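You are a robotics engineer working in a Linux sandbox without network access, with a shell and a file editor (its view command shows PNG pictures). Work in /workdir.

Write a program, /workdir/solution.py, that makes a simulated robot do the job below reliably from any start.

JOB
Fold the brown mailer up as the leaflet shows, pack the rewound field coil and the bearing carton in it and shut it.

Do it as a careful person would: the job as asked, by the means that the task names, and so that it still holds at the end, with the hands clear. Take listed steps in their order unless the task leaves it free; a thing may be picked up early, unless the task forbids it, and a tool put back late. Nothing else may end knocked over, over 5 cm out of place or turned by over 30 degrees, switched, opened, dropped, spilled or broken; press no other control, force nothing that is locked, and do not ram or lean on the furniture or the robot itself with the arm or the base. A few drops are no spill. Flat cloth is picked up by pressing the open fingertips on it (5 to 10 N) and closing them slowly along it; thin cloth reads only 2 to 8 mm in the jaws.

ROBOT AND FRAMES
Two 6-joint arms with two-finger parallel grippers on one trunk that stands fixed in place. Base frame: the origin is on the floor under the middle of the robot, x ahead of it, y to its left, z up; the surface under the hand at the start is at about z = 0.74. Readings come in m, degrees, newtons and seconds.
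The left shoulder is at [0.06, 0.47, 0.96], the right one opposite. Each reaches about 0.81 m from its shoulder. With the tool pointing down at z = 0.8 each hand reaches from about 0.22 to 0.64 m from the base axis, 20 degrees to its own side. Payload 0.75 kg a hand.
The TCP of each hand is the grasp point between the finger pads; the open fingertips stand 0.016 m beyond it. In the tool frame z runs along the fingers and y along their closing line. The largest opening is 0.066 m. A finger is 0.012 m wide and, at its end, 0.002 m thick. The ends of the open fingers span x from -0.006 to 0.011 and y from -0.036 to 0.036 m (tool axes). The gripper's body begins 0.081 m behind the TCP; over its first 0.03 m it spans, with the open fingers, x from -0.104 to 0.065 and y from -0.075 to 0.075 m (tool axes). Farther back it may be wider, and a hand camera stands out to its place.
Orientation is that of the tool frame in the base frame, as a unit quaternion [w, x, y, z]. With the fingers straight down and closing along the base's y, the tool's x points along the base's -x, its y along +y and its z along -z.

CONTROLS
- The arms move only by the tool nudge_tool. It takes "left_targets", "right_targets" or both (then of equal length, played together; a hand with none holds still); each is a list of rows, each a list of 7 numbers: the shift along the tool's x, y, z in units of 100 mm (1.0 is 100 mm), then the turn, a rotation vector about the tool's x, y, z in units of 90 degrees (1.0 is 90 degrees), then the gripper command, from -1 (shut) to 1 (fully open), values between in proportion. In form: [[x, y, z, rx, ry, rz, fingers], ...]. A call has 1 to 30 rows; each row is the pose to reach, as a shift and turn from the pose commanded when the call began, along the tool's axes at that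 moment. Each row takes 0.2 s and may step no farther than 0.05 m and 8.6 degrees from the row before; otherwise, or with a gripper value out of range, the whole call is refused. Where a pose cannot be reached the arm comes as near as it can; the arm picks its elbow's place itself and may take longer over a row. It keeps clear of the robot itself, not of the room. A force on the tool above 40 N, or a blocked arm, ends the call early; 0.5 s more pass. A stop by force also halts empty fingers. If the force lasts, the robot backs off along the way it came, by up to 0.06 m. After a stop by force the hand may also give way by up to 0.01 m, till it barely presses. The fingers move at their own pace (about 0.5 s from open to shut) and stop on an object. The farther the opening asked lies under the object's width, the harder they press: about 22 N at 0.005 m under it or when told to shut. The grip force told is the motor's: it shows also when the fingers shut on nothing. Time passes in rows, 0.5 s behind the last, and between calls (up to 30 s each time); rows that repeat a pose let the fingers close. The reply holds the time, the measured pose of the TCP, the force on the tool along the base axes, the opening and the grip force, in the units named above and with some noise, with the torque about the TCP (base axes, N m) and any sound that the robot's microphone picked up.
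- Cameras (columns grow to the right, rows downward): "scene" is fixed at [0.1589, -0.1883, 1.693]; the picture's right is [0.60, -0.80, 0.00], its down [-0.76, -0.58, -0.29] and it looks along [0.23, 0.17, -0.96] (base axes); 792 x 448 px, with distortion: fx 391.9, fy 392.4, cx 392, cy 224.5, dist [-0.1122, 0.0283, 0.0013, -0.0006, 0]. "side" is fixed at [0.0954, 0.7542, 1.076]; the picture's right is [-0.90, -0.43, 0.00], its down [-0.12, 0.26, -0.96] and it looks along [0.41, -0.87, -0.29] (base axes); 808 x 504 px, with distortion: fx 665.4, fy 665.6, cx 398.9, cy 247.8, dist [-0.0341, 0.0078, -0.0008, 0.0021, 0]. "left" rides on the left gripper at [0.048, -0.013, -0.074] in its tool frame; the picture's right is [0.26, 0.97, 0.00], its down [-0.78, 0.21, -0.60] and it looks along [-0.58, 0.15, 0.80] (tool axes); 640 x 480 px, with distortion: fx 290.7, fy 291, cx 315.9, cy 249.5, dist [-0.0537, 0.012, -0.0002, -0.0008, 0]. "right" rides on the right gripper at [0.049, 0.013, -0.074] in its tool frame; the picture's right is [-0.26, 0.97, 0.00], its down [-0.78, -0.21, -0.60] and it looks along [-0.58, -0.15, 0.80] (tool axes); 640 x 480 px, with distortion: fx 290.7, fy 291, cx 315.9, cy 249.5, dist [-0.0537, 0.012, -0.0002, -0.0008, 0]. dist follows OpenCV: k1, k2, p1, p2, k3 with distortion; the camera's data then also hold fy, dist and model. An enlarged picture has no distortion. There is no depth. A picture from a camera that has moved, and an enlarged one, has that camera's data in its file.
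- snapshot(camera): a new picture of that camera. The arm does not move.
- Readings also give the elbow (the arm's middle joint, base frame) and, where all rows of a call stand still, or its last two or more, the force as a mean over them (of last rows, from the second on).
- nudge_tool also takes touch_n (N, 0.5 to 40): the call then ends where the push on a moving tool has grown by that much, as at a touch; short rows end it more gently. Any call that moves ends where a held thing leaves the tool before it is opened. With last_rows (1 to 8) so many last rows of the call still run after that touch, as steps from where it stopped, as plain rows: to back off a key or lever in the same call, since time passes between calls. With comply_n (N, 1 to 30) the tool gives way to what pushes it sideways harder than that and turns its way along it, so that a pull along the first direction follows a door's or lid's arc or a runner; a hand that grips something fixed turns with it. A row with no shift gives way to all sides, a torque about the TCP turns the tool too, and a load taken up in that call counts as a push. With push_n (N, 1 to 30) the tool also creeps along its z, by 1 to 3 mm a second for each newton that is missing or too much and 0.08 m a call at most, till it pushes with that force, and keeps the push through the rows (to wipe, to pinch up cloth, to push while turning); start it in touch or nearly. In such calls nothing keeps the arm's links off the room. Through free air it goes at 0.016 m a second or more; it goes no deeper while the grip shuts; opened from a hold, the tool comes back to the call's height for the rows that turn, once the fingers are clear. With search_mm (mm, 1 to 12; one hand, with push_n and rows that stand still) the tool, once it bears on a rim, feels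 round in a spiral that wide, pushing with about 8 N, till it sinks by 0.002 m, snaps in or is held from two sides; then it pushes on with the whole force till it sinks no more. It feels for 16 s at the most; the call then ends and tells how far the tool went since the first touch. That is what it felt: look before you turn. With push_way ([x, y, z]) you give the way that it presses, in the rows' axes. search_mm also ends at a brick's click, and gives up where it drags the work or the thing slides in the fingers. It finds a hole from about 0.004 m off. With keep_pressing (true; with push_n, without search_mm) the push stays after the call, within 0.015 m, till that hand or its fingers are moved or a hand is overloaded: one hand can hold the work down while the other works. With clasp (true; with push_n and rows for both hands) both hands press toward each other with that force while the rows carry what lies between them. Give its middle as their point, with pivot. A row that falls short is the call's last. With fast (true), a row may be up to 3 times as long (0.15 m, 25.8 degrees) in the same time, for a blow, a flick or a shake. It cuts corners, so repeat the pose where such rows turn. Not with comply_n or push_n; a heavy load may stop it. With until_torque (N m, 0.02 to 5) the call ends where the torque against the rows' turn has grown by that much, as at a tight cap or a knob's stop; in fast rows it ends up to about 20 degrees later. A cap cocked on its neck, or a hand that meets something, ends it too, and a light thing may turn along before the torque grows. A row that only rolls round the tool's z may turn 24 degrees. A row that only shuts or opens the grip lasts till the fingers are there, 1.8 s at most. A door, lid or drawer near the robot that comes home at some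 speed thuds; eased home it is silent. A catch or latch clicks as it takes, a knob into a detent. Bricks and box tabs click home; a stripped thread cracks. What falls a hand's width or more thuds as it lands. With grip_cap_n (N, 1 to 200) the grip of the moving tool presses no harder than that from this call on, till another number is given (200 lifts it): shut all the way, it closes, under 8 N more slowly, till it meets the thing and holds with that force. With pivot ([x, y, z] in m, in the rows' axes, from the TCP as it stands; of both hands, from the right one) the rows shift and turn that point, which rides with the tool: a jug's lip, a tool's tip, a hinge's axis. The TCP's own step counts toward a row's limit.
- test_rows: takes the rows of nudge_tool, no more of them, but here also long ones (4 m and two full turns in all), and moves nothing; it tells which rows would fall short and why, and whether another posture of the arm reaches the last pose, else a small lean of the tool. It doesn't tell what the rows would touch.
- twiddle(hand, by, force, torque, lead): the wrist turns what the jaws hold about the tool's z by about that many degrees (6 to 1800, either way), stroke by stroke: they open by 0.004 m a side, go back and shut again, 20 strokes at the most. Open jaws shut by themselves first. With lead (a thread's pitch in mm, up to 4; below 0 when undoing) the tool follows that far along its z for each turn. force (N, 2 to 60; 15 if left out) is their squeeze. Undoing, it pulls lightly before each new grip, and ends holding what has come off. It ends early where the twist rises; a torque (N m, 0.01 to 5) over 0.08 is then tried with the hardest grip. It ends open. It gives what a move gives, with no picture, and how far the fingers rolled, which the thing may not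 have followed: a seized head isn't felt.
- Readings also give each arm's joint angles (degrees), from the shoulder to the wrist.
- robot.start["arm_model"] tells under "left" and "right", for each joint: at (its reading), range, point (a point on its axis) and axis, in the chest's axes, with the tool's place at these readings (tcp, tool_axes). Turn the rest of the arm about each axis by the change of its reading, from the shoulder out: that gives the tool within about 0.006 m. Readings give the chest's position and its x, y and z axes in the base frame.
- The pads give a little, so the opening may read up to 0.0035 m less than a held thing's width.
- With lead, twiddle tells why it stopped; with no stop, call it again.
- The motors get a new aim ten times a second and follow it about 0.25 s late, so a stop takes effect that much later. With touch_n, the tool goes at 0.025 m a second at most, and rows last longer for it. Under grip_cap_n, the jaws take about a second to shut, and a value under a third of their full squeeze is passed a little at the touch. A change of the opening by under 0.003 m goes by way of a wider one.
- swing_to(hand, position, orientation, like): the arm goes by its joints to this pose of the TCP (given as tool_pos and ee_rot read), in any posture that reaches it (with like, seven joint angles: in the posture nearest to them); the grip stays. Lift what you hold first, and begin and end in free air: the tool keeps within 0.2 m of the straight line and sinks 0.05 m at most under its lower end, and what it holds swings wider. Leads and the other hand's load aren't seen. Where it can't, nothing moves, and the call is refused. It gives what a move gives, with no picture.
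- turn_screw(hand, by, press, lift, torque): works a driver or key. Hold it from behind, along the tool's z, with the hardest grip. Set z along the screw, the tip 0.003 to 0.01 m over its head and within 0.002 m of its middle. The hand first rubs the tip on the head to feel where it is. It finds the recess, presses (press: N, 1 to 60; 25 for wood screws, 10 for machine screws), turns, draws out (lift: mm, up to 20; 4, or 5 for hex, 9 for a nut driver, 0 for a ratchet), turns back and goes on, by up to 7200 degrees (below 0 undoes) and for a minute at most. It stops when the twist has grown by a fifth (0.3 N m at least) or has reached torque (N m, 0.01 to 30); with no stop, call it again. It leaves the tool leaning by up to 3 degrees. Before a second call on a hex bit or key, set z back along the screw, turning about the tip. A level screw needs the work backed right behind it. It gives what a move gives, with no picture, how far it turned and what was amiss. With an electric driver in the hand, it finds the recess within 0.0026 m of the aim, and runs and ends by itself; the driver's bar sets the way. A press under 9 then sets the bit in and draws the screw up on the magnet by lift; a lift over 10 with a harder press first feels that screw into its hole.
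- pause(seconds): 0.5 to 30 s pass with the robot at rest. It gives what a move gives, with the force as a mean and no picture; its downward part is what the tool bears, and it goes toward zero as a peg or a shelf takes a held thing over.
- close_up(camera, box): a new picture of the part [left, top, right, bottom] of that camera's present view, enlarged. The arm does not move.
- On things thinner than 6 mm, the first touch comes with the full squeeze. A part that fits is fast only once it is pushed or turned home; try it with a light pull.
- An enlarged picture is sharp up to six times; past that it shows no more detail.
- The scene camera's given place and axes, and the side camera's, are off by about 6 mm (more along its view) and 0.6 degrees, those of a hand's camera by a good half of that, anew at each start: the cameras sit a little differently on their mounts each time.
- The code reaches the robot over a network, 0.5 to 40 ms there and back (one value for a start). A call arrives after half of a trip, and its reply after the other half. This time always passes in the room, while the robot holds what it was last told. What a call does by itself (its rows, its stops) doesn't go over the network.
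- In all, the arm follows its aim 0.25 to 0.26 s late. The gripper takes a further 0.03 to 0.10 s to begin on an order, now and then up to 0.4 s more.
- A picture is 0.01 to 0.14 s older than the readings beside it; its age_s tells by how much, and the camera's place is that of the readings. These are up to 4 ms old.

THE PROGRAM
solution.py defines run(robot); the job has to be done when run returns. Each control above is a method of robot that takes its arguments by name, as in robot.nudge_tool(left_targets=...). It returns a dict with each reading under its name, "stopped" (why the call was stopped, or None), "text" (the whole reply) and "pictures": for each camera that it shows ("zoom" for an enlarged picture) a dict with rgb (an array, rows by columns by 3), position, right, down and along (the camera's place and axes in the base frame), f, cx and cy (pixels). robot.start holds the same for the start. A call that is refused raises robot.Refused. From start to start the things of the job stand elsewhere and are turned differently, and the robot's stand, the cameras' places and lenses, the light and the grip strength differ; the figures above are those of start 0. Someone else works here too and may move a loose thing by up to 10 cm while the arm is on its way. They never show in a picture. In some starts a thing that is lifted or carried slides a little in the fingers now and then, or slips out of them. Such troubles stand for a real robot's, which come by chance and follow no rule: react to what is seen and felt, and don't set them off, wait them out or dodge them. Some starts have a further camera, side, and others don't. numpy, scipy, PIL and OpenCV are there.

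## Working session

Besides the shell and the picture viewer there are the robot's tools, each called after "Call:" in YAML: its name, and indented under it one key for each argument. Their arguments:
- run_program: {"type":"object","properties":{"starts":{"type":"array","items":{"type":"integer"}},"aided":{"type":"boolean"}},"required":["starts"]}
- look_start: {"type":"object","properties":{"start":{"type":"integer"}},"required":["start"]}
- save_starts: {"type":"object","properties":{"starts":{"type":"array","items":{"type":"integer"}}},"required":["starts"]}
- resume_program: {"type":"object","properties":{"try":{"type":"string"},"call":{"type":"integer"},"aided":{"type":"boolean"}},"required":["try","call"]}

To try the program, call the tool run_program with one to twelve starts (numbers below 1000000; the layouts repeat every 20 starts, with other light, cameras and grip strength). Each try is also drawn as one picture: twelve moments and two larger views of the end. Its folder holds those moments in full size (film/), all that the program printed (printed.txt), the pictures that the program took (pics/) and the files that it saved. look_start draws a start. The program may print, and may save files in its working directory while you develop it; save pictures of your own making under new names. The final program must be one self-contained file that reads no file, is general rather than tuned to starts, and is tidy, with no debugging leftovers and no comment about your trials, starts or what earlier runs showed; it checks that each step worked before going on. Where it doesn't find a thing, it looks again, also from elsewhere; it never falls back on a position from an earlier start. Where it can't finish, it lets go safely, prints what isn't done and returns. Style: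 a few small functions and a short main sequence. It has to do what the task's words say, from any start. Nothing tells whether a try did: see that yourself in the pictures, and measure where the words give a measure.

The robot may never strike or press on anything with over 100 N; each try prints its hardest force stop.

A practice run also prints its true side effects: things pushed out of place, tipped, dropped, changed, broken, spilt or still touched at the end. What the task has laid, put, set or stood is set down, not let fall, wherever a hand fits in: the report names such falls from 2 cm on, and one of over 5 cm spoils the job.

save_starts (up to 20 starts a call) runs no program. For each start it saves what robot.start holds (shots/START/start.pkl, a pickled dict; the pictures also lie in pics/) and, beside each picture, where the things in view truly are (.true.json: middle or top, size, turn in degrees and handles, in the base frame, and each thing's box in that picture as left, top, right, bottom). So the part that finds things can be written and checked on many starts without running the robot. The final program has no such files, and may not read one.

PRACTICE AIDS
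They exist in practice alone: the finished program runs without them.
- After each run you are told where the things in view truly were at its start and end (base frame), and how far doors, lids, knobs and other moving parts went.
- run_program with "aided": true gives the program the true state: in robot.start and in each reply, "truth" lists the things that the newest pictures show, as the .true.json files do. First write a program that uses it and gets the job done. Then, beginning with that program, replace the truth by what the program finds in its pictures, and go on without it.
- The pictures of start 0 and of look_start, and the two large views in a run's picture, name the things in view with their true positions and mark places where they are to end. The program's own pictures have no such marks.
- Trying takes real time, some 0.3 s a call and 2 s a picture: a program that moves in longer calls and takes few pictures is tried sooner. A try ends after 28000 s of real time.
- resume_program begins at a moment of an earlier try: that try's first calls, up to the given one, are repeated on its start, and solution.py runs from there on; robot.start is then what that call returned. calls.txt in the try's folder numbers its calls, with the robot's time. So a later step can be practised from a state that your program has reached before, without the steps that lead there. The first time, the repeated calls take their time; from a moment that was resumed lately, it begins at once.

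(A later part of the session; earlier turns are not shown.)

```bash
cd /workdir; cat src/a_arm.py src/b_box.py
```

```text
"""Fold the brown mailer, pack the field coil and the bearing carton in it, and shut it.

Lengths are in mm. The mailer's frame has its origin under the middle of the floor panel, u toward
the lid, v to the left and z up. Moves are written for the left hand and mirrored for the right.
"""
from collections import namedtuple

import cv2
import numpy as np
from scipy.ndimage import map_coordinates
from scipy.optimize import least_squares
from scipy.spatial.transform import Rotation

rad = np.radians
X, Y, Z = np.eye(3)


class Trouble(Exception):
    """A step that could not be done."""


def turn(vector):
    return Rotation.from_rotvec(vector).as_matrix()


def rotvec(matrix):
    return Rotation.from_matrix(matrix).as_rotvec()


def about(axis, degrees):
    return turn(np.multiply(axis, rad(degrees)))


def cos(degrees):
    return np.cos(rad(degrees))


def sin(degrees):
    return np.sin(rad(degrees))


# ---------------------------------------------------------------- arms

UPPER_ARM, FOREARM, HAND = np.array([59.55, 0, 300]), 300, 199.8
LIMITS = rad([[-175, -104, 18, -175, -105, -175], [175, 70, 178, 175, 126, 175]])
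STIFFNESS = 1000 * np.array([43, 265, 227, 10.4, 60, 10.4])
TIP = np.array([2.5, 0, 15.3])
OPEN = 66
MIDDLE = np.array([350, 0, 850])

# A tool's place and axes, the jaws' opening, and the force and torque that the tool is to exert there.
Pose = namedtuple("Pose", "place axes grip load", defaults=[np.zeros(6)])


def chain(side, q):
    """The tool's place and axes, and each joint's place and axis."""
    shoulder = np.array([60, 470 * side, 960])
    waist = turn(Z * q[0])
    upper = waist @ turn(Y * q[1])
    fore = upper @ turn(Y * q[2])
    rolled = fore @ turn(Z * q[3])
    tool = rolled @ turn(Y * q[4]) @ turn(Z * q[5])
    elbow = shoulder + upper @ UPPER_ARM
    wrist = elbow + fore[:, 2] * FOREARM
    places = np.array([shoulder, shoulder, elbow, wrist, wrist, wrist])
    axes = np.array([Z, waist[:, 1], waist[:, 1], fore[:, 2], rolled[:, 1], tool[:, 2]])
    return wrist + tool[:, 2] * HAND, tool, places, axes


def forward(side, q):
    return chain(side, q)[:2]


def jacobian(side, q):
    p, _, places, axes = chain(side, q)
    return np.vstack([np.cross(axes, p - places).T, axes.T])


def inverse(side, p, R, near):
    """The joint angles for a pose; of the wrist's two postures, the one nearer to `near`."""
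    w = p - R[:, 2] * HAND - [60, 470 * side, 960]
    upper, kink = np.linalg.norm(UPPER_ARM), np.arctan2(UPPER_ARM[0], UPPER_ARM[2])
    bend = np.arccos(np.clip((w @ w - upper ** 2 - FOREARM ** 2) / (2 * upper * FOREARM), -1, 1))
    waist = np.arctan2(w[1], w[0])
    lift = np.arctan2(np.hypot(*w[:2]), w[2]) - np.arctan2(FOREARM * np.sin(bend), upper + FOREARM * np.cos(bend))
    W = (turn(Z * waist) @ turn(Y * (lift + bend))).T @ R
    postures = [np.array([waist, lift - kink, bend + kink, np.arctan2(s * W[1, 2], s * W[0, 2]),
                          s * np.arccos(np.clip(W[2, 2], -1, 1)), np.arctan2(s * W[2, 1], -s * W[2, 0])]) for s in (1, -1)]
    return min(postures, key=lambda q: np.linalg.norm(q - near))


def gap(a, b):
    """Shift and turn that lead from pose b to pose a."""
    return np.r_[a[0] - b[0], rotvec(a[1] @ b[1].T)]


class Arm:
    """One arm, with a running estimate of how its soft joints trail their commands.

    The estimate holds the error of the remembered command (6 numbers), each joint's friction
    band (6) and steady lag (6), and what the arm's weight adds to lag (3) and band (2).
    """

    def __init__(self, name, reply):
        self.name, self.side = name, 1 if name == "left" else -1
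        self.offset, self.way, self.grip = np.zeros(6), np.zeros(6), OPEN
        self.state = np.r_[np.zeros(6), rad([.15, .7, .45, .25, .2, .2]), np.zeros(11)]
        self.doubt = np.diag(rad([0] * 6 + [.06, .2, .15, .1, .1, .1, .05, .2, .15, .05, .1, .05,
                                            .5, .3, .2, .2, .2]) ** 2)
        self.read(reply)
        self.restart()

    def read(self, reply):
        q = rad(np.delete(reply[self.name + "_joint angles"], 2)) * [self.side * -1, 1, 1, self.side * -1, 1, self.side * -1]
        told = (1000 * np.array(reply[self.name + "_tool_pos"]),
                Rotation.from_quat(np.roll(reply[self.name + "_ee_rot"], -1)).as_matrix())
        weight = np.array([10] * 3 + [1000] * 3)
        self.q = q + np.linalg.lstsq(np.vstack([jacobian(self.side, q) * weight[:, None], 2000 * np.eye(6)]),
                                     np.r_[gap(told, forward(self.side, q)) * weight, np.zeros(6)], rcond=None)[0]
        self.opening = 1000 * reply[self.name + "_opening"]

    def restart(self):
        """Take up from where the arm stands, as the robot does after a stop."""
        self.goal, self.sent, self.load = self.q.copy(), forward(self.side, self.q), np.zeros(6)
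        self.doubt[:6], self.doubt[:, :6] = 0, 0
        self.doubt[:6, :6] = np.diag([4] * 3 + [.01] * 3) ** 2

    def lag_terms(self, q, way):
        p, R, places, axes = chain(self.side, q)
        lever = -np.cross(axes, p - 120 * R[:, 2] - places)[:, 2] / [1, 500, 300, 1, 80, 1]
        weight = np.zeros((6, 5))
        weight[[1, 2, 4], [0, 1, 2]] = lever[[1, 2, 4]]
        weight[[1, 2], [3, 4]] = way[1:3] * (1 - abs(lever[1:3]))
        return np.hstack([-np.diag(way), np.eye(6), weight])

    def command(self, q, way, load):
        """Joint command under which the arm comes to q and exerts this load there."""
        return q - self.lag_terms(q, way) @ self.state[6:] + jacobian(self.side, q).T @ load / STIFFNESS

    def learn(self, before):
        """Kalman update from a stop in free air."""
        moved = ((abs(self.q - before) > rad(.1)) | ((self.goal - self.q) * self.way > 0)) & (self.way != 0)
        here, J = forward(self.side, self.q), jacobian(self.side, self.q)
        carry = np.eye(6)
        carry[:3, 3:] = np.cross(here[0] - MIDDLE, np.eye(3))
        H = np.hstack([carry, J @ self.lag_terms(self.q, self.way)])
        noise = J * (rad([.05, .12, .1, .12, .1, .12]) * np.where(moved, 1, 8)) ** 2 @ J.T
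        self.doubt += np.diag(rad([0] * 6 + [.005] * 6 + [.01, .03, .03, .02, .02, .02] + [0] * 5) ** 2)
        gain = self.doubt @ H.T @ np.linalg.inv(H @ self.doubt @ H.T + noise + np.diag([.2] * 3 + [.001] * 3) ** 2)
        self.state += gain @ (gap(here, self.sent) - H @ self.state)
        self.doubt -= gain @ H @ self.doubt
        fix = carry @ self.state[:6]
        self.sent = self.sent[0] + fix[:3], turn(fix[3:]) @ self.sent[1]
        self.state[:6] = 0

    def joints(self, pose, near):
        q = inverse(self.side, *pose[:2], near) - self.offset
        if (q < LIMITS[0]).any() or (q > LIMITS[1]).any():
            raise Trouble(f"a place is out of the {self.name} arm's reach")
        return q

    def actual(self):
        return Pose(*forward(self.side, self.q + self.offset), self.grip, self.load)

    def aim(self):
        return Pose(*forward(self.side, self.goal + self.offset), self.grip, self.load)

    def line(self, poses, step):
        """Joint rows along straight lines through the poses."""
        rows, q, (p0, R0, _, f0) = [], self.goal, self.aim()
        for p, R, g, f in poses:
            w = rotvec(R0.T @ R)
            n = max(1, int(np.ceil(max(np.linalg.norm(p - p0) / step, np.linalg.norm(w) / rad(7.5)) - .01)))
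            for t in np.arange(1, n + 1) / n:
                q = self.joints((p0 + (p - p0) * t, R0 @ turn(w * t)), q)
                rows.append((q, g, f0 + (f - f0) * t))
            p0, R0, f0 = p, R, f
        return rows


class Rig:
    """Both arms: turns lists of poses into calls of the robot."""

    def __init__(self, robot):
        self.robot, self.reply = robot, robot.start
        self.left, self.right = Arm("left", robot.start), Arm("right", robot.start)

    def take(self, reply):
        self.reply = reply
        self.left.read(reply)
        self.right.read(reply)

    def send(self, plans, **options):
        """Play rows of (command, goal, way, grip, load), cut up into the steps that the robot takes."""
        rows, last = [], {arm: inverse(arm.side, *arm.sent, arm.goal) for arm in plans}
        for k in range(max(map(len, plans.values()))):
            row = {arm: plan[min(k, len(plan) - 1)] for arm, plan in plans.items()}
            steps = [gap(forward(arm.side, row[arm][0]), forward(arm.side, last[arm])) for arm in plans]
            n = max(1, *(int(np.ceil(max(np.linalg.norm(s[:3]) / 46, np.linalg.norm(s[3:]) / rad(8.1)))) for s in steps))
            rows += [{arm: (last[arm] + (row[arm][0] - last[arm]) * j / n, *row[arm][1:]) for arm in plans}
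                     for j in range(1, n + 1)]
            last = {arm: row[arm][0] for arm in plans}
        for first in range(0, len(rows), 30):
            targets = {arm.name + "_targets": [] for arm in plans}
            for arm in plans:
                p0, R0 = arm.sent
                for row in rows[first:first + 30]:
                    command, arm.goal, arm.way, arm.grip, arm.load = row[arm]
                    p, R = arm.sent = forward(arm.side, command)
                    targets[arm.name + "_targets"].append(
                        np.r_[R0.T @ (p - p0) / 100, rotvec(R0.T @ R) / rad(90), np.clip(2 * arm.grip / OPEN - 1, -1, 1)].tolist())
            self.take(self.robot.nudge_tool(**targets, **options))
            short = [why for key, why in self.reply.items() if "out of reach" in key]
            if short or self.reply["stopped"]:
                for arm in plans:
                    arm.restart()
                if short:
                    raise Trouble(f"a move fell short: {short[0]}")
                return False
        return True

    def play(self, paths, rest=False, free=False, **options):
        """Follow joint rows. rest: end with the joints' friction unloaded; free: the path ends in
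        free air, where lag can be learned."""
        plans = {}
        for arm, rows in paths.items():
            way, mark, plans[arm] = arm.way, arm.q, []
            for q, grip, load in rows + rows[-1:] * free:
                moves = abs(q - mark) > rad(.04)
                way, mark = np.where(moves, np.sign(q - mark), way), np.where(moves, q, mark)
                plans[arm].append((arm.command(q, way, load), q, way, grip, load))
            if rest:
                plans[arm].append((arm.command(q, 0 * way, load), q, 0 * way, grip, load))
        before = {arm: arm.q for arm in paths}
        done = self.send(plans, **options)
        for arm in paths if done and free else ():
            arm.learn(before[arm])
        return done

    def move(self, arm, *poses, step=40, **options):
        return self.play({arm: arm.line(poses, step)}, **options)

    def swing(self, targets, flipped=()):
        """Go through free air by the joints, both arms at once if both are given. The arms named
        in `flipped` end with the wrist bent upward."""
        paths = {}
        for arm, pose in targets.items():
            q = arm.joints(pose, np.eye(6)[4] * (-999 if arm in flipped else 999))
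            steps = jacobian(arm.side, (q + arm.goal) / 2) @ (q - arm.goal)
            n = 1 + int(max(np.linalg.norm(steps[:3]) / 42, np.linalg.norm(steps[3:]) / rad(7.4)))
            paths[arm] = [(arm.goal + (q - arm.goal) * k / n, pose.grip, pose.load) for k in range(1, n + 1)]
        return self.play(paths, free=True, grip_cap_n=200)

    def reach(self, arm, *poses, within=.8, step=40):
        """Move through free air and trim the last pose until the arm truly stands there."""
        self.move(arm, *poses, step=step, free=True)
        for _ in range(3):
            if np.linalg.norm(arm.actual()[0] - poses[-1][0]) < within:
                break
            self.move(arm, poses[-1], free=True)

    def press(self, arm, load):
        """Exert another load where the arm stands."""
        return self.send({arm: [(arm.command(arm.goal, np.zeros(6), load), arm.goal, np.zeros(6), arm.grip, load)]})

    def jaws(self, arm, opening, **options):
        """Move the fingers alone, and wait till they stand."""
        for _ in range(4):
            before = arm.opening
            self.take(self.robot.nudge_tool(**{arm.name + "_targets": [[0] * 6 + [2 * opening / OPEN - 1]] * 2}, **options))
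            arm.grip = opening
            if self.reply["stopped"]:
                arm.restart()
            if abs(arm.opening - before) < .5 or abs(arm.opening - opening) < 1:
                break

    def wait(self, seconds):
        self.take(self.robot.pause(seconds=seconds))


# ---------------------------------------------------------------- the mailer

CARD = 3
EAR = [(59.6, 90), (118, 90), (116, 116.7), (101, 142), (63.5, 142), (59.6, 139)]
WING = [(123, 82), (222.5, 82), (203.5, 136), (169, 136), (153, 125), (138, 112), (128.5, 99.5), (124.5, 90)]
TUCK = [(228.6, 77.5), (266, 77.5), (274, 76), (280.4, 71.5), (284.9, 65), (286.5, 57)]


def band(u0, u1, v0, v1):
    return [(u0, v0), (u1, v0), (u1, v1), (u0, v1)]


def die_cut():
    """Each panel's parent, a point on its crease, the crease's axis and its outline on the flat blank."""
    panels = {"floor": (None, (0, 0), X, band(-56.5, 56.5, -93.3, 93.3)),
              "front": ("floor", (-56.5, 0), Y, band(-119.5, -56.5, -90, 90)),
              "back": ("floor", (56.5, 0), -Y, band(56.5, 119.5, -90, 90)),
              "lid": ("back", (119.5, 0), -Y, band(119.5, 228.6, -82, 82)),
              "tuck": ("lid", (228.6, 0), -Y, [(u, -v) for u, v in TUCK] + TUCK[::-1])}
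    for name, s in ("left ", 1), ("right ", -1):
        for part, parent, v, outline in (
                ("front ear", "front", 90, [(-u, v) for u, v in EAR[::-1]]), ("back ear", "back", 90, EAR),
                ("wing", "lid", 82, WING), ("outer", "floor", 93.3, band(-58, 58, 93.3, 156.3)),
                ("top", name + "outer", 156.3, band(-54, 54, 156.3, 163.1)),
                ("inner", name + "top", 163.1, [(-54, 163.1), (54, 163.1), (51, 224.2), (-51, 224.2)])):
            panels[name + part] = parent, (0, s * v), s * X, [(a, s * b) for a, b in outline[::s]]
    return panels


PANELS = die_cut()


def unfold(folds, R=np.eye(3), p=np.zeros(3)):
    """For each panel, the turn and shift that carry it from the flat blank to its place."""
    frames = {None: (R, p)}
    for name, (parent, point, axis, _) in PANELS.items():
        R, p = frames[parent]
        folded = R @ about(axis, folds[name])
        frames[name] = folded, p + (R - folded) @ np.r_[point, CARD / 2]
    return frames


class Mailer:
    """Where the mailer lies and how far each crease is folded (degrees)."""

    def __init__(self, origin, heading):
        self.origin, self.heading, self.folds = np.array(origin, float), heading, dict.fromkeys(PANELS, 0.)

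    def frames(self):
        return unfold(self.folds, about(Z, self.heading), self.origin)

    def fold(self, arm, part):
        return self.folds[part if part in PANELS else f"{arm.name} {part}"]

    def local(self, arm, shift):
        """A shift in the base frame, as it is given for the left side."""
        return about(Z, -self.heading) @ shift * [1, arm.side, 1]

    def spot(self, arm, point, folds):
        """Where a point of the flat blank comes under these folds, and which way the card faces there.

        The point lies on the last panel named, and is given for the left side."""
        names = [part if part in PANELS else "left " + part for part in folds]
        present = {name: self.folds[name.replace("left", arm.name)] for name in PANELS}
        R, p = unfold(present | dict(zip(names, folds.values())))[names[-1]]
        return R @ point + p, R[:, 2]

    def tipped(self, pose, point, axis, angle):
        """Where a hand that holds the mailer goes when the mailer is turned about a line."""
        M = about(Z, self.heading)
        centre, R = self.origin + M @ point, about(M @ axis / np.linalg.norm(axis), angle)
        return pose._replace(place=centre + R @ (pose.place - centre), axes=R @ pose.axes)

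    def pose(self, arm, place, roll, lean=0, pitch=0, grip=0, finger=0, force=(0, 0, 0), skew=0, yaw=0):
        """The pose that puts a fingertip at a place given for the left side.

        The hand, pointing down, has its camera at the bearing `roll` from u; then it leans
        toward its own side and pitches toward the robot. finger: 1 or -1 along the left
        tool's y, or 0 for midway between both.
        """
        s, M = arm.side, about(Z, self.heading)
        R = M @ about(Z, s * yaw) @ about(Y, -pitch) @ about(X, -s * lean) @ about(Z, s * roll) @ np.diag([1, -1, -1]) @ about(Y, skew)
        tip, force = R @ (TIP + Y * s * finger * grip / 2), M @ np.multiply(force, [1, s, 1])
        return Pose(self.origin + M @ np.multiply(place, [1, s, 1]) - tip, R, grip, np.r_[force, np.cross(tip, force)])
```

```bash
cd /workdir; cat src/d_ops.py src/e_close.py
```

```text
# ---------------------------------------------------------------- moves

FRICTION = .5


def home(arm):
    """Beside the mailer, with the hand's camera looking at it."""
    return Pose(np.array([350, 20 + 250 * arm.side, 900.]), about(Z, 90 * arm.side) @ np.diag([1, -1, -1]), OPEN)


def retire(rig, *arms):
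    rig.swing({arm: home(arm) for arm in arms})


def back_off(rig, arm, *shifts, grip=None):
    """Stop pressing and go through shifts given for the left side."""
    p, R, g, _ = arm.aim()
    rig.move(arm, *[Pose(p + np.multiply(shift, [1, arm.side, 1]), R, g if grip is None else grip)
                    for shift in ((0, 0, 0), *shifts)], grip_cap_n=200)


def moment(length, angle, rest=0):
    """The moment (N mm) with which a crease resists at an angle."""
    return .92 * length * np.clip((angle - rest) / (13 + .75 * max(rest, 0)), 0, 1)


def hold(rig, box, arm, place, roll, lean, pitch=0, force=(0, 0, -14), above=90, grip=0):
    """Press the card on the table with the closed fingertips."""
    def at(height, force=(0, 0, 0)):
        return box.pose(arm, (*place, CARD + 5 * sin(lean) + height), roll, lean, pitch, grip, force=force)
    rig.swing({arm: at(above)})
    rig.move(arm, at(7), free=True)
    rig.move(arm, at(2), at(0, (0, 0, -6)), rest=True)
    rig.press(arm, at(0, force).load)


def drag(rig, box, origin, heading):
    """Slide the blank over the table under the fingertips of both hands."""
    arms, start, turned = (rig.left, rig.right), box.origin, box.heading

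    def at(arm, height, press=0):
        return box.pose(arm, (20, 130, CARD + 1 + height), 90, 15, force=-press * Z)
    rig.swing({arm: at(arm, 60) for arm in arms})
    rig.play({arm: arm.line([at(arm, 8)], 30) for arm in arms}, free=True)
    rig.play({arm: arm.line([at(arm, 0, 7)], 4) for arm in arms}, rest=True)
    poses = {arm: [] for arm in arms}
    for t in np.linspace(0, 1, 2 + int(np.linalg.norm(origin - start) / 10 + abs(heading - turned) / 3))[1:]:
        box.origin, box.heading = start + (origin - start) * t, turned + (heading - turned) * t
        for arm in arms:
            poses[arm].append(at(arm, 0, 7))
    for _ in range(4):
        behind = {arm: (at(arm, 0).place - arm.actual().place) * [1, 1, 0] for arm in arms}
        if max(map(np.linalg.norm, behind.values())) < 3:
            break
        pull = {arm: FRICTION * 7 * way / max(np.linalg.norm(way), 3) + (0 if len(poses[arm]) > 1 else way / 4) for arm, way in behind.items()}
        rig.play({arm: arm.line([p._replace(load=p.load + np.r_[pull[arm], 0, 0, 0]) for p in poses[arm]], 30) for arm in arms})
        poses = {arm: [at(arm, 0, 7)] for arm in arms}
    rig.play({arm: arm.line([at(arm, 0), at(arm, 3), at(arm, 60)], 30) for arm in arms})
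    retire(rig, *arms)


def start_front(rig, box):
    """Tip up the flat front wall: one finger stands on its crease, the other bears on its notch.

    The outer finger closes while it hovers just over the table, and is then seated on the table
    to get hold of the whole edge.
    """
    arm = rig.left

    def at(tilt, press=0, height=0, grip=0):
        pose = box.pose(arm, (-48, 0, CARD + height), 90, 0, -tilt, grip or arm.opening, 1, -press * Z)
        couple = moment(180, tilt + 3) if tilt > 0 else -press * 30
        return pose._replace(grip=grip, load=pose.load + np.r_[0, 0, 0, about(Z, box.heading) @ Y * couple * (press > 0)])
    rig.swing({arm: at(-2.1, 0, 50, OPEN)})
    rig.reach(arm, at(-2.1, 0, 25, OPEN), at(-2.1, 0, 6, OPEN), step=12, within=1.4)
    rig.move(arm, at(-2.1, 10, 3, OPEN), at(-2.1, 10, 0, OPEN), rest=True)
    rig.jaws(arm, 0, grip_cap_n=4)
    rig.move(arm, at(-3.6, 20), rest=True)
    rig.move(arm, at(3, 20), grip_cap_n=12)
    if arm.opening > 45:
        rig.move(arm, *[at(tilt, 15) for tilt in np.linspace(9, 38, 6)])
    if arm.opening > 42:
        loose = at(38, 0, 1, min(arm.opening + 7, OPEN))
        rig.move(arm, loose, loose, grip_cap_n=200)
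    back_off(rig, arm, (0, 0, 8), (15, 0, 80))
    retire(rig, arm)


def fold_front(rig, box):
    """Push the front wall up and far over, so that it springs back to upright."""
    left, right, start = rig.left, rig.right, box.folds["front"]
    depth = min(63 * sin(start) - 3.5, 10)

    def at(angle, spring=0, away=(0, 0, 0)):
        along, out = np.array([-cos(angle), 0, sin(angle)]), np.array([-sin(angle), 0, -cos(angle)])
        tip = np.array([-56.5, 30, 1.5]) + 63 * along + 1.5 * out - depth * (Z if angle < 90 else along)
        slope = np.interp(angle, [10, 45, 90, 150], [25, 15, -20, -65])
        force = np.array([cos(slope), 0, sin(slope)]) * spring / np.interp(angle, [90, 100], [63, 63 - depth]) / sin(angle + slope)
        return box.pose(left, tip + away, 90, np.interp(angle, [30, 100], [10, 22]), 3, OPEN, -1, force)
    hold(rig, box, right, (32, 10), 270, 30, force=(-1, 0, -14))
    rig.swing({left: at(start, 0, (-7, 20, 60))})
    rig.reach(left, at(start, 0, (-7, 0, 15)), at(start, 0, (-7, 0, 0)), step=15, within=1.5)
    for part in np.array_split(np.linspace(start, 147, 28), 7):
        rig.move(left, *[at(a, moment(180, a + 3, start)) for a in part])
    rig.wait(12)
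    rig.move(left, *[at(a, moment(180, a, 88)) for a in np.linspace(140, 80, 8)], at(80, 0, (-6, 20, 40)))
    back_off(rig, right, (0, 30, 90))
    retire(rig, left, right)


def pinch_front(rig, box, arm, v, roll, lean):
    """Take the front wall by its top, coming from the robot's side; returns the hand's pose."""
    place, _ = box.spot(arm, (-106, v, 1.5), {"front": np.clip(box.folds["front"], 80, 100)})

    def at(*away):
        return box.pose(arm, place + away, roll, lean, 4, 50)
    rig.swing({arm: at(-30, 150 - v, 60)})
    rig.reach(arm, at(-30, 0, 30), at(-6, 0, 22), at(0, 0, 0), within=2.5)
    rig.jaws(arm, 0)
    if arm.opening < 1.5:
        raise Trouble("the fingers missed the front wall")
    return at(0, 0, 0)._replace(grip=0)


def let_go(rig, arm):
    back_off(rig, arm)
    rig.jaws(arm, 40)
    back_off(rig, arm, (0, 0, 22), (-30, 0, 30), (-30, 130, 60))


def behind_lid(box, arm, angle, radius, lean, skew, grip, spring=0, away=(0, 0, 0)):
    """The hand lies across the lid's edge, with one fingertip on its outer face."""
    along, out = np.array([cos(angle), 0, sin(angle)]), np.array([sin(angle), 0, -cos(angle)])
    return box.pose(arm, [56.5, 70, 0] + radius * along + away, 180, lean, angle + 3, grip, 1, -out * spring / radius, skew)


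def start_back(rig, box):
    """Get a finger under the lid, and push the back wall upright."""
    left, right = rig.left, rig.right

    def at(angle, rest=None, away=(0, 0, 0)):
        lean, skew, grip = (np.interp(angle, [5, 25, 45, 65], row) for row in ([60, 78, 88, 92], [0, 5, 10, 10], [OPEN, OPEN, 46, 46]))
        return behind_lid(box, right, angle, 90, lean, skew, grip, 0 if rest is None else moment(180, angle, rest), away)
    rig.swing({right: at(5, away=(0, 100, 80))}, [right])
    rig.move(right, at(5, away=(0, 80, 20)), free=True)
    held = pinch_front(rig, box, left, -50, 90, 12)
    rig.move(left, *[box.tipped(held, (51, 224, 0), (-232, 164, 0), a) for a in (6, 13)])
    rig.move(right, at(5, away=(0, 45, 8)), at(5), step=20)
    rig.move(left, *[box.tipped(held, (51, 224, 0), (-232, 164, 0), a) for a in (6, 2)])
    let_go(rig, left)
    hold(rig, box, left, (-18, -30), 0, 15, 12, above=95)
    rig.move(right, *[at(a, 0) for a in np.linspace(10, 104, 20)])
    rig.wait(5)
    rig.move(right, *[at(a, 55) for a in np.linspace(96, 50, 7)], at(50, away=(0, 100, 10)))
    back_off(rig, left, (0, 10, 20), (-10, 110, 100))
    retire(rig, left, right)


def fold_back(rig, box):
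    """Push the back wall far over, holding the mailer by its left side, clear of the lid's way."""
    left, right, start = rig.left, rig.right, box.folds["back"]

    def at(angle, rest=None, away=(0, 0, 0)):
        lean, skew = np.interp(angle, [55, 90, 148], [98, 104, 130]), np.interp(angle, [90, 135], [20, 0])
        return behind_lid(box, right, angle, np.interp(angle, [65, 130], [86, 68]), lean, skew, 46, 0 if rest is None else moment(180, angle, rest), away)
    hold(rig, box, left, (0, 180), 270, 20, grip=OPEN)
    rig.swing({right: at(start - 12, away=(0, 110, 50))}, [right])
    rig.move(right, at(start - 12, away=(0, 80, 10)), at(start - 10), free=True)
    for part in np.array_split(np.linspace(start, 148, 20), 4):
        rig.move(right, *[at(a, start) for a in part])
    rig.wait(12)
    rig.move(right, *[at(a, 88) for a in np.linspace(144, 78, 10)], at(78, away=(0, 100, 15)))
    back_off(rig, left, (0, 0, 90))
    retire(rig, left, right)


def fold_ears(rig, box, arm, holder):
    """Sweep one side's ears far inward, so that they spring back in line with the floor's edge."""
    hold(rig, box, holder, (-15, 25), 0, 15, 12, above=95)
    for wall, way in ("back", 1), ("front", -1):
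        start = box.fold(arm, wall + " ear")

        def at(angle, rest=None, away=(0, 0, 0), height=40):
            place, inward = box.spot(arm, (way * (56.5 + height), 131, -3), {wall: 88, wall + " ear": angle})
            force, swung = 0 if rest is None else moment(50, angle, rest) / 41, way * np.interp(angle, [0, 120], [0, 1])
            return box.pose(arm, place + away, 90 + 10 * swung, 45 + 5 * (abs(swung) + swung), force=force * inward, yaw=22 * swung)
        if start < 78:
            rig.swing({arm: at(start - 25, away=(0, 45, 80))}, [arm])
            rig.move(arm, at(start - 25, away=(0, 40, 30)), at(start - 25, away=(0, 20, 5)), at(start - 20), free=True)
            for part in np.array_split(np.linspace(start, 148, 20), 3):
                rig.move(arm, *[at(a, start, height=min(40, 52 - a / 6)) for a in part])
            rig.wait(10)
            rig.move(arm, *[at(a, 88, height=17 + a / 15) for a in np.linspace(140, 72, 7)], at(72, away=(0, 55, 25)))
    back_off(rig, holder, (0, 10, 20), (-10, 110, 100))
    retire(rig, arm, holder)


def square_back(rig, box):
    """Push the back wall upright again, till its ears stand on the floor."""
    left, right, start = rig.left, rig.right, box.folds["back"]

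    def at(angle, spring=0, away=(0, 0, 0)):
        return behind_lid(box, right, angle, 90, 88, 10, 46, spring, away)
    hold(rig, box, left, (-18, -30), 0, 15, 12, above=95)
    rig.swing({right: at(start - 10, away=(0, 110, 50))}, [right])
    rig.move(right, at(start - 10, away=(0, 80, 10)), at(start - 10), free=True)
    rig.move(right, at(85, 40), at(100, 80))
    rig.wait(3)
    rig.move(right, at(78), at(78, away=(0, 100, 15)))
    back_off(rig, left, (0, 10, 20), (-10, 110, 100))
    retire(rig, left, right)


def on_inner_wall(box, arm, outer, bend, off=0):
    """A spot on the inner wall's outer face, and the force that holds the creases there."""
    place, inward = box.spot(arm, (-12, 208, -off), {"outer": outer, "top": bend, "inner": bend})
    return place, inward * moment(108, bend) / 47


def bear_down(rig, arm, held):
    rig.move(arm, held, rest=True)
    rig.press(arm, np.r_[-12 * Z, 0, 0, 0])


def start_side(rig, box, arm, holder):
    """Tip the mailer, get a finger under one side, and curl that side up."""
    def at(outer, push=1, away=(0, 0, 0)):
        place, force = on_inner_wall(box, arm, outer, np.interp(outer, [0, 45, 75, 90], [0, 12, 30, 42]))
        place = place + np.interp(outer, [24, 40], [1, 0]) * np.array([0, -4, -8]) + away
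        return box.pose(arm, place, 0, np.interp(outer, [30, 80], [55, 42]), 3, np.interp(outer, [45, 85], [OPEN, 45]), -1, push * force)
    held = pinch_front(rig, box, holder, 50, 270, 25)
    rig.swing({arm: at(24, 0, (0, 75, 50))}, [arm])
    rig.move(arm, at(24, 0, (0, 75, 5)), free=True)
    tilted = box.tipped(held, (51, -224 * arm.side, 0), (arm.side, .6, 0), 12.5)
    rig.move(holder, tilted)
    rig.move(arm, at(24, 0), step=20)
    bear_down(rig, holder, held)
    for part in np.array_split(np.linspace(26, 96, 18), 3):
        rig.move(arm, *[at(a) for a in part])
    rig.move(arm, *[at(a, 0) for a in np.linspace(84, 42, 7)], at(42, 0, (0, 45, 20)), at(42, 0, (0, 60, 70)))


def fold_side(rig, box, arm, holder):
    """Roll the inner wall over the ears, and squeeze it against the outer wall till its tabs are home.

    The inner finger starts by the crease and slides toward the edge, which draws the outer wall
    upright; the outer finger then backs that wall."""
    def at(v, z, lean, grip, force=(0, 0)):
        return box.pose(arm, (-12, v, z), 0, lean, 8, grip, 1, (0, *force))

    def rolling(angle):
        radius = np.interp(angle, [0, 70], [24, 46])
        v, z = 85.5 - radius * cos(angle), 67 - radius * sin(angle)
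        grip = 95 - v + np.interp(angle, [0, 15, 70, 90], [4, 2, 1, -2])
        return at(v, z, np.interp(angle, [0, 45], [8, 0]), grip, (0, -2 * cos(angle)))
    rig.swing({arm: at(185, 135, 10, OPEN)})
    rig.move(arm, at(180, 68, 10, OPEN), free=True)
    rig.move(arm, at(140, 72, 10, OPEN, (-1, 0)), at(110, 80, 10, OPEN, (-1.5, 0)), at(75, 81, 10, OPEN, (-2, -1)),
             at(66, 74, 9, 50, (-2, -2)), step=12)
    for part in np.array_split(np.linspace(5, 78, 10), 3):
        rig.move(arm, *map(rolling, part))
    def astride(lean, grip, v=90, z=12, force=0):
        return box.pose(arm, (-12, v, z), 0, lean, 8, grip, force=(0, 0, force))
    rig.move(arm, astride(-5, 28, 83))
    rig.move(arm, astride(-3, 20, 85), astride(0, 10, 88), astride(4, 0), astride(6, 0))
    rig.jaws(arm, 0)
    rig.move(arm, astride(0, 0))
    rig.move(arm, astride(-5, 0))
    rig.move(arm, astride(-9, 0))
    rig.move(arm, astride(0, 0))
    back_off(rig, arm, grip=30)
    rig.jaws(arm, 30)
    back_off(rig, arm, (0, 0, 80))
    rig.move(arm, at(88, 76, 0, 0), free=True)
    rig.move(arm, at(88, 67, 0, 0, (0, -5)))
    rig.move(arm, at(88, 66, 0, 0, (0, -12)))
    rig.move(arm, at(88, 65, 0, 0, (0, -18)))
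    back_off(rig, arm, (0, 0, 40))
    let_go(rig, holder)
    retire(rig, arm, holder)


def grasps(arm, place, yaw, sides):
    """Poses that take a thing across its width, those first that keep the hand's body over the table's middle."""
    found = []
    for bearing in yaw + np.arange(0, 360, 360 / sides):
        R = about(Z, bearing) @ about(Y, -12) @ np.diag([1, -1, -1])
        pose = Pose(place + 5 * Z - R @ TIP, R, OPEN)
        body = pose.place + np.array([(-104, 0, -130), (65, 0, -60), (0, 76, -80), (0, -76, -80)]) @ R.T
        q = inverse(arm.side, *pose[:2], np.eye(6)[4] * 999)
        if abs(q[5]) < rad(165):
            found.append((max(abs(body[:, 0] - 420).max(), 150), bearing, pose))
    return [pose for *_, pose in sorted(found)]


def raised(pose, height):
    return pose._replace(place=pose.place + height * Z)


def pack(rig, box, place, yaw, sides, v):
    """Carry a thing from the table into the mailer."""
    arm = rig.right
    there = grasps(arm, place, yaw, sides)[0]
    rig.swing({arm: raised(there, 110)})
    rig.reach(arm, raised(there, 50), raised(there, 22), within=1.5)
    rig.move(arm, there, step=12)
    rig.jaws(arm, 0)
    rig.move(arm, raised(there, 100)._replace(grip=0), step=25)

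    def at(height, aside=0, grip=0):
        return box.pose(arm, (8, v + aside, CARD + 5 + height), 0, 0, 12, grip)
    rig.swing({arm: at(100, 190 - v)})
    rig.reach(arm, at(90), within=1.5)
    rig.move(arm, at(10), at(-1), step=15)
    loose = arm.opening + 8
    rig.jaws(arm, loose)
    rig.move(arm, at(30, grip=loose), at(110, grip=loose), at(130, 120, loose), step=30)
    retire(rig, arm)


def hold_front(rig, box, arm):
    """Pin the mailer down by its front wall, with the hand's body clear of the tuck and the wing."""
    v, lean = (18, 12) if box.fold(arm, "wing") > 30 else (56, 25)
    bear_down(rig, arm, pinch_front(rig, box, arm, v, 270, lean))


def crease_tuck(rig, box, arm, holder):
    """Take the tuck by its edge and bend it, only so far that it will still press on the front wall."""
    def at(tuck, grip=0, away=(0, 0, 0)):
        place, _ = box.spot(arm, (260, 66, 1.5), {"tuck": tuck})
        return box.pose(arm, place + away, 180, 90, box.folds["back"] + box.folds["lid"] + tuck, grip, skew=20)
    start = box.folds["tuck"]
    hold_front(rig, box, holder)
    rig.swing({arm: at(start, 50, (0, 110, 0))}, [arm])
    rig.reach(arm, at(start, 50, (0, 40, 0)), at(start, 50), within=2.5)
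    rig.jaws(arm, 0)
    rig.move(arm, *map(at, np.linspace(start, 118, 9)), *map(at, np.linspace(104, 60, 4)))
    rig.jaws(arm, 40)
    rig.move(arm, at(60, 40, (0, 110, 0)))
    let_go(rig, holder)
    retire(rig, arm, holder)


def fold_wing(rig, box, arm, holder):
    """Sweep a wing round with one finger and squeeze it on the lid, so that it springs back to square."""
    start = box.fold(arm, "wing")

    def at(wing, push=1, away=(0, 0, 0), slack=0):
        yielded = np.interp(wing - start, [0, 15, 45, 100], [0, 1, 1, .2])
        folds = {"back": box.folds["back"] + 3 * yielded, "lid": box.folds["lid"] + 9 * yielded}
        edge, inward = box.spot(arm, (181, 136, 0), folds | {"wing": wing})
        _, face = box.spot(arm, (181, 136, 0), folds | {"wing": max(wing, 45)})
        grip = min(80 * cos(wing / 2) + np.interp(wing, [90, 115], [14, 5]) + slack, OPEN)
        force = push * inward * moment(100, wing, start) / 40 * np.interp(wing, [95, 115], [1, 0])
        return box.pose(arm, edge - 14 * np.cross(face, Z) - slack * X / 2 + away, 90, 75, sum(folds.values()) - 90, grip, -1,
                        force, yaw=np.interp(wing, [40, 105, 180], [20, -35, 0]))
    hold_front(rig, box, holder)
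    rig.swing({arm: at(start, 0, (20, 70, 20), 10)}, [arm])
    rig.move(arm, at(start, 0, (18, 30, 0), 10), at(start, 0, (12, 0, 0), 10), free=True)
    for part in np.array_split(np.linspace(start, 170, 20), 7):
        rig.move(arm, *map(at, part))
    rig.move(arm, *[at(170, 0, slack=-12)] * 2)
    rig.move(arm, *[at(a, 0, slack=10) for a in np.linspace(160, 80, 7)], at(80, 0, (0, 70, 20), 10))
    let_go(rig, holder)
    retire(rig, arm, holder)


def shut_lid(rig, box):
    """Bring the lid down by its tuck, squeeze their corner till the tuck clears the front wall, and press the lid home."""
    arm, (back, lid0, tuck0) = rig.left, (box.folds[part] for part in ("back", "lid", "tuck"))

    def spots(lid, tuck):
        folds = {"back": min(back + (lid - lid0) / 2, 90), "lid": lid}
        return box.spot(arm, (255.6, 20, 0), folds | {"tuck": tuck})[0], box.spot(arm, (193.6, 20, 0), folds)[0]

    def at(finger, lid, tuck, pitch, grip, away=(0, 0, 0)):
        place, lean = spots(lid, tuck)[finger > 0], np.interp(pitch, [-17, 10, 26], [27, 10, 4])
        force = -Z * moment(164, lid, lid0) / max(56.5 - place[0], 40)
        return box.pose(arm, place + 5 * sin(lean) * Z + away, 90, lean, pitch, grip, finger, force)

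    def astride(lid, tuck):
        du, _, dz = np.diff(spots(lid, tuck), axis=0)[0]
        return at(-1, lid, tuck, np.degrees(np.arctan2(dz, du)), np.hypot(du, dz))
    rig.swing({arm: at(-1, lid0, tuck0, -17, 50, (0, 120, 50))})
    rig.reach(arm, *[at(-1, lid0, tuck0, -17, 50, height * Z) for height in (30, 8)], within=2)
    rig.move(arm, *[at(-1, *stage, -17, 50) for stage in ((lid0 + 2, tuck0 + 10), (lid0 + 6, 85), (12, 92), (22, 93), (34, 93))], step=7)
    for stage in (36, 94), (42, 105), (48, 117), (60, 117), (69, 117):
        rig.move(arm, astride(*stage), step=6)
    rig.move(arm, at(1, 71, 0, 17, 50), at(1, 74, 0, 8, OPEN), step=3)
    rig.move(arm, at(1, 93, 0, 5, OPEN), step=5)
    rig.wait(15)
    back_off(rig, arm, (0, 0, 80))
    retire(rig, arm)
```

```bash
cd /workdir; cat src/y_dev.py src/z_steps.py mk.py; ls runs/043_start0 runs/043_start0/pics runs/043_start0/film
```

```text
import pickle, base64, zlib, traceback
LONG={'front':'front wall','back':'back wall','lid':'lid','tuck':'tuck flap','wing':'lid wing','outer':'outer wall','top':'wall top','inner':'inner wall'}
def longname(n):
    if n=='floor': return 'brown mailer'
    w=n.split(' ',1); return 'brown mailer '+(LONG[n] if len(w)==1 else w[0]+' '+LONG.get(w[1],w[1]))
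SHORT={n:''.join(w[0] for w in n.split()) if ' ' in n else n[0].upper() for n in PANELS}
class Spy:
    def __init__(s,robot,n=0): s.r=robot; s.n=n; s.start=robot.start; s.Refused=robot.Refused; s.truth={}; s.now={}; s.log=[]; s.note(robot.start); s.rig=None; s.box=None
    def note(s,r):
        s.t=r['t']
        if r.get('truth'): s.now={t['name']:t for t in r['truth']}; s.truth.update(s.now)
    def __getattr__(s,k):
        def call(**kw):
            r=getattr(s.r,k)(**kw); s.n+=1; s.note(r) if 't' in r else None
            s.log.append((s.n,k,kw,{a:b for a,b in r.items() if a!='pictures'}))
            for a in r.get('text','').split('\n'):
                if any(w in a for w in('sound','hear','click','thud','microph')): print('SOUND',s.n,a)
            if r.get('stopped') or any('reach' in a for a in r): print('STOP',s.n,r.get('stopped'),[a for a in r if 'reach' in a])
            if VERBOSE and k in('nudge_tool','pause'):
                out=''
                for arm in (s.rig.left,s.rig.right):
                    if arm.name+'_targets' in kw:
                        arm.read(r); p,R=arm.actual()[:2]; M=about(Z,s.box.heading); tip=M.T@(p+R@TIP-s.box.origin); e=M.T@(p-arm.aim()[0])
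                        out+=f" {arm.name[0].upper()}{len(kw[arm.name+'_targets'])} tip({tip[0]:.0f},{tip[1]:.0f},{tip[2]:.1f}) e({e[0]:.1f},{e[1]:.1f},{e[2]:.1f}) op{arm.opening:.1f}"
                st=s.state()
                print(f"{s.n} t{s.t:.0f}{out} | {st if st!=getattr(s,'_',None) else ''}" if False else f"{s.n} t{s.t:.0f}{out} | {s.diff()}")
            return r
        return call
    def items(s):
        d={SHORT[n]:round(s.now[longname(n)]['now']) for n in PANELS if n!='floor' and longname(n) in s.now}
        m=s.now.get('brown mailer')
        if m: d['at']=f"({m['centre'][0]*1000:.0f},{m['centre'][1]*1000:.0f},{m['centre'][2]*1000-741:.0f},h{(m['yaw']+270)%360-180:.0f},t{m['tilt']:.0f})"
        return d
    def state(s): return ' '.join(f'{k}={v}' for k,v in s.items().items() if v!=0)
    def diff(s):
        d=s.items(); old=s.__dict__.setdefault('old',{}); out=' '.join(f'{k}={v}' for k,v in d.items() if old.get(k,0)!=v); old.update(d); return out
def true_look(rig,box,picture=True):
    spy=rig.robot; seen=dict(spy.now)
    if picture and not hasattr(type(spy.r),'shot'):
        for c in ('right','scene'): spy.snapshot(camera=c); seen.update(spy.now)
    spy.now=seen
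    for n in PANELS:
        if n!='floor' and longname(n) in spy.truth and (longname(n) in seen or n.split()[-1] in('lid','tuck','wing')): box.folds[n]=float(spy.truth[longname(n)]['now'])
    m=spy.truth['brown mailer']; free=[n for n in ('front','back','left outer','right outer') if longname(n) not in seen]
    x0=np.r_[np.array(m['centre'][:2])*1000,(m['yaw']+270)%360-180,[box.folds[n] for n in free]]
    mid={n:np.r_[(np.min(P[3],0)+np.max(P[3],0))/2,1.5] for n,P in PANELS.items()}
    def res(x):
        box.origin,box.heading=np.r_[x[:2],740],x[2]; box.folds.update(zip(free,x[3:])); F=box.frames()
        return np.concatenate([(F[n][0]@mid[n]+F[n][1]-1000*np.array(seen[longname(n)]['centre']))*(1 if n.split()[-1] in('floor','front','back','outer','top','inner') else .4) for n in PANELS if longname(n) in seen]+[(x-x0)*([.3,.3,1]+[.01]*len(free))])
    res(least_squares(res,x0,loss='soft_l1').x)
    for n in free: box.folds[n]=(box.folds[n]+180)%360-180
    if free and VERBOSE and not hasattr(type(spy.r),'shot'): print('inferred',{n:round(box.folds[n]) for n in free})
def dump(rig,box,name):
    state=dict(n=rig.robot.n,box=box.__dict__,left=rig.left.__dict__,right=rig.right.__dict__,truth=rig.robot.truth,now=rig.robot.now,rig={k:v for k,v in rig.__dict__.items() if k not in('robot','reply','left','right')})
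    return pickle.dumps(state)
def revive(robot,blob):
    spy=Spy(robot); rig=Rig(spy); box=Mailer((0,0,740),0); spy.rig,spy.box=rig,box
    if blob:
        st=pickle.loads(blob); spy.n=st['n']; spy.truth=st['truth']; spy.now=st['now']; box.__dict__.update(st['box']); rig.left.__dict__.update(st['left']); rig.right.__dict__.update(st['right']); rig.__dict__.update(st['rig'])
    return rig,box
VERBOSE=1; OPT={}

SIDE={}
def zoom(rig,box,cam,P,r):
    if hasattr(type(rig.robot.r),'shot'): return
    if cam not in SIDE: SIDE[cam]=rig.robot.snapshot(camera=cam)['pictures'][cam]
    c=SIDE[cam]; X=box.origin+about(Z,box.heading)@np.array(P,float)-1000*np.array(c['position']); z=X@c['along']; x=X@c['right']/z*c['f']+c['cx']; y=X@c['down']/z*c['f']+c['cy']; k=r*c['f']/z
    H,W=c['rgb'].shape[:2]; rig.robot.close_up(camera=cam,box=[int(max(0,x-k*W/H)),int(max(0,y-k)),int(min(W,x+k*W/H)),int(min(H,y+k))])
def warm(rig,box):
    if not hasattr(type(rig.robot.r),'shot'): rig.left.offset=rad([-1.6,0.51,-0.66,3.6,-0.21,1.78]); rig.right.offset=rad([-0.11,-0.13,0.37,0.46,-0.49,-2.74])
    if box.folds['back']==0 and hasattr(type(rig.robot.r),'shot'): rig.swing({rig.left:rig.left.aim()._replace(place=np.array([300,270,1040.]))})
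    retire(rig,rig.left,rig.right)
    for d in ([60,-60,-50],[-30,-30,30],[0,0,0]): rig.swing({a:home(a)._replace(place=home(a).place+np.multiply(d,[1,a.side,1])) for a in (rig.left,rig.right)})
look=true_look
def s_drag(rig,box): look(rig,box); drag(rig,box,np.array([337,45,740.]),0)
def step(f,*a): return lambda rig,box:(look(rig,box),f(rig,box,*a))
def until(f,done,*a,n=4):
    def go(rig,box):
        for _ in range(n):
            look(rig,box)
            if done(box): return
            f(rig,box,*a)
        raise Trouble('not done')
    return go
STEPS=[('warm',warm),('drag',s_drag),('drag2',s_drag),('front',until(start_front,lambda b:b.folds['front']>6)),('front2',until(fold_front,lambda b:b.folds['front']>70,n=2)),('back',until(start_back,lambda b:b.folds['back']>40,n=2)),('back2',until(fold_back,lambda b:b.folds['back']>84,n=3))]

def sided(f,side): return lambda rig,box:(look(rig,box),f(rig,box,*(rig.left,rig.right)[::side]))
STEPS+=[('earsL',sided(fold_ears,1)),('earsR',sided(fold_ears,-1)),('square',step(square_back)),('curlL',sided(start_side,1)),('sideL',sided(fold_side,1)),('curlR',sided(start_side,-1)),('sideR',sided(fold_side,-1))]
def s_pack(name,sides,v):
    def go(rig,box):
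        look(rig,box); t=rig.robot.truth[name]; pack(rig,box,np.r_[np.array(t['centre'][:2])*1000,740],t['yaw'],sides,v); look(rig,box)
        for n in ('rewound field coil','bearing carton'): t=rig.robot.truth[n]; print(n,np.round(about(Z,-box.heading)@(np.array(t['centre'])*1000-box.origin)),t['yaw'])
    return go
STEPS+=[('coil',s_pack('rewound field coil',2,-28)),('carton',s_pack('bearing carton',4,28)),('crease',sided(crease_tuck,-1)),('wingR',sided(fold_wing,-1)),('wingL',sided(fold_wing,1)),('lid',step(shut_lid))]
"""python3 mk.py first last [try]: dev build; with try, embed that try's checkpoint before `first`"""
import sys,glob,pickle,base64,zlib,os
src=''.join(open(f).read() for f in sorted(glob.glob('/workdir/src/*.py')) if 'x_main' not in f)
G={}; exec(src,G); names=[n for n,_ in G['STEPS']]; a,b=names.index(sys.argv[1]),names.index(sys.argv[2]); blob=None
if len(sys.argv)>3:
    d=glob.glob(f'/workdir/runs/{sys.argv[3]}*')[0]; blob=open(f'{d}/ck_{(sys.argv+[names[a-1]])[4]}.pkl','rb').read(); print('resume',os.path.basename(d),'call',pickle.loads(blob)['n'])
src+=f'''
BLOB={base64.b64encode(zlib.compress(blob)) if blob else None!r}
def run(robot):
    rig,box=revive(robot,BLOB and zlib.decompress(base64.b64decode(BLOB))); rig.robot.diff()
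    try:
        for n,f in STEPS[{a}:{b+1}]:
            f(rig,box); print('==',n,rig.robot.n,rig.robot.state()); open(f'ck_{{n}}.pkl','wb').write(dump(rig,box,n))
    except Exception: print(traceback.format_exc(limit=-3))
    pickle.dump(rig.robot.log,open('log.pkl','wb'))
    print('\\n'*PAD)
PAD=0
'''
open('/workdir/solution.py','w').write(src)
runs/043_start0:
calls.txt
ck_lid.pkl
film
film.png
log.pkl
pics
printed.txt
solution.py

runs/043_start0/film:
00_648s.png
01_648s.png
02_649s.png
03_649s.png
04_649s.png
05_649s.png
06_683s.png
07_683s.png
08_683s.png
09_683s.png
10_687s.png
11_687s.png

runs/043_start0/pics:
411_right.json
411_right.png
412_scene.json
412_scene.png
```

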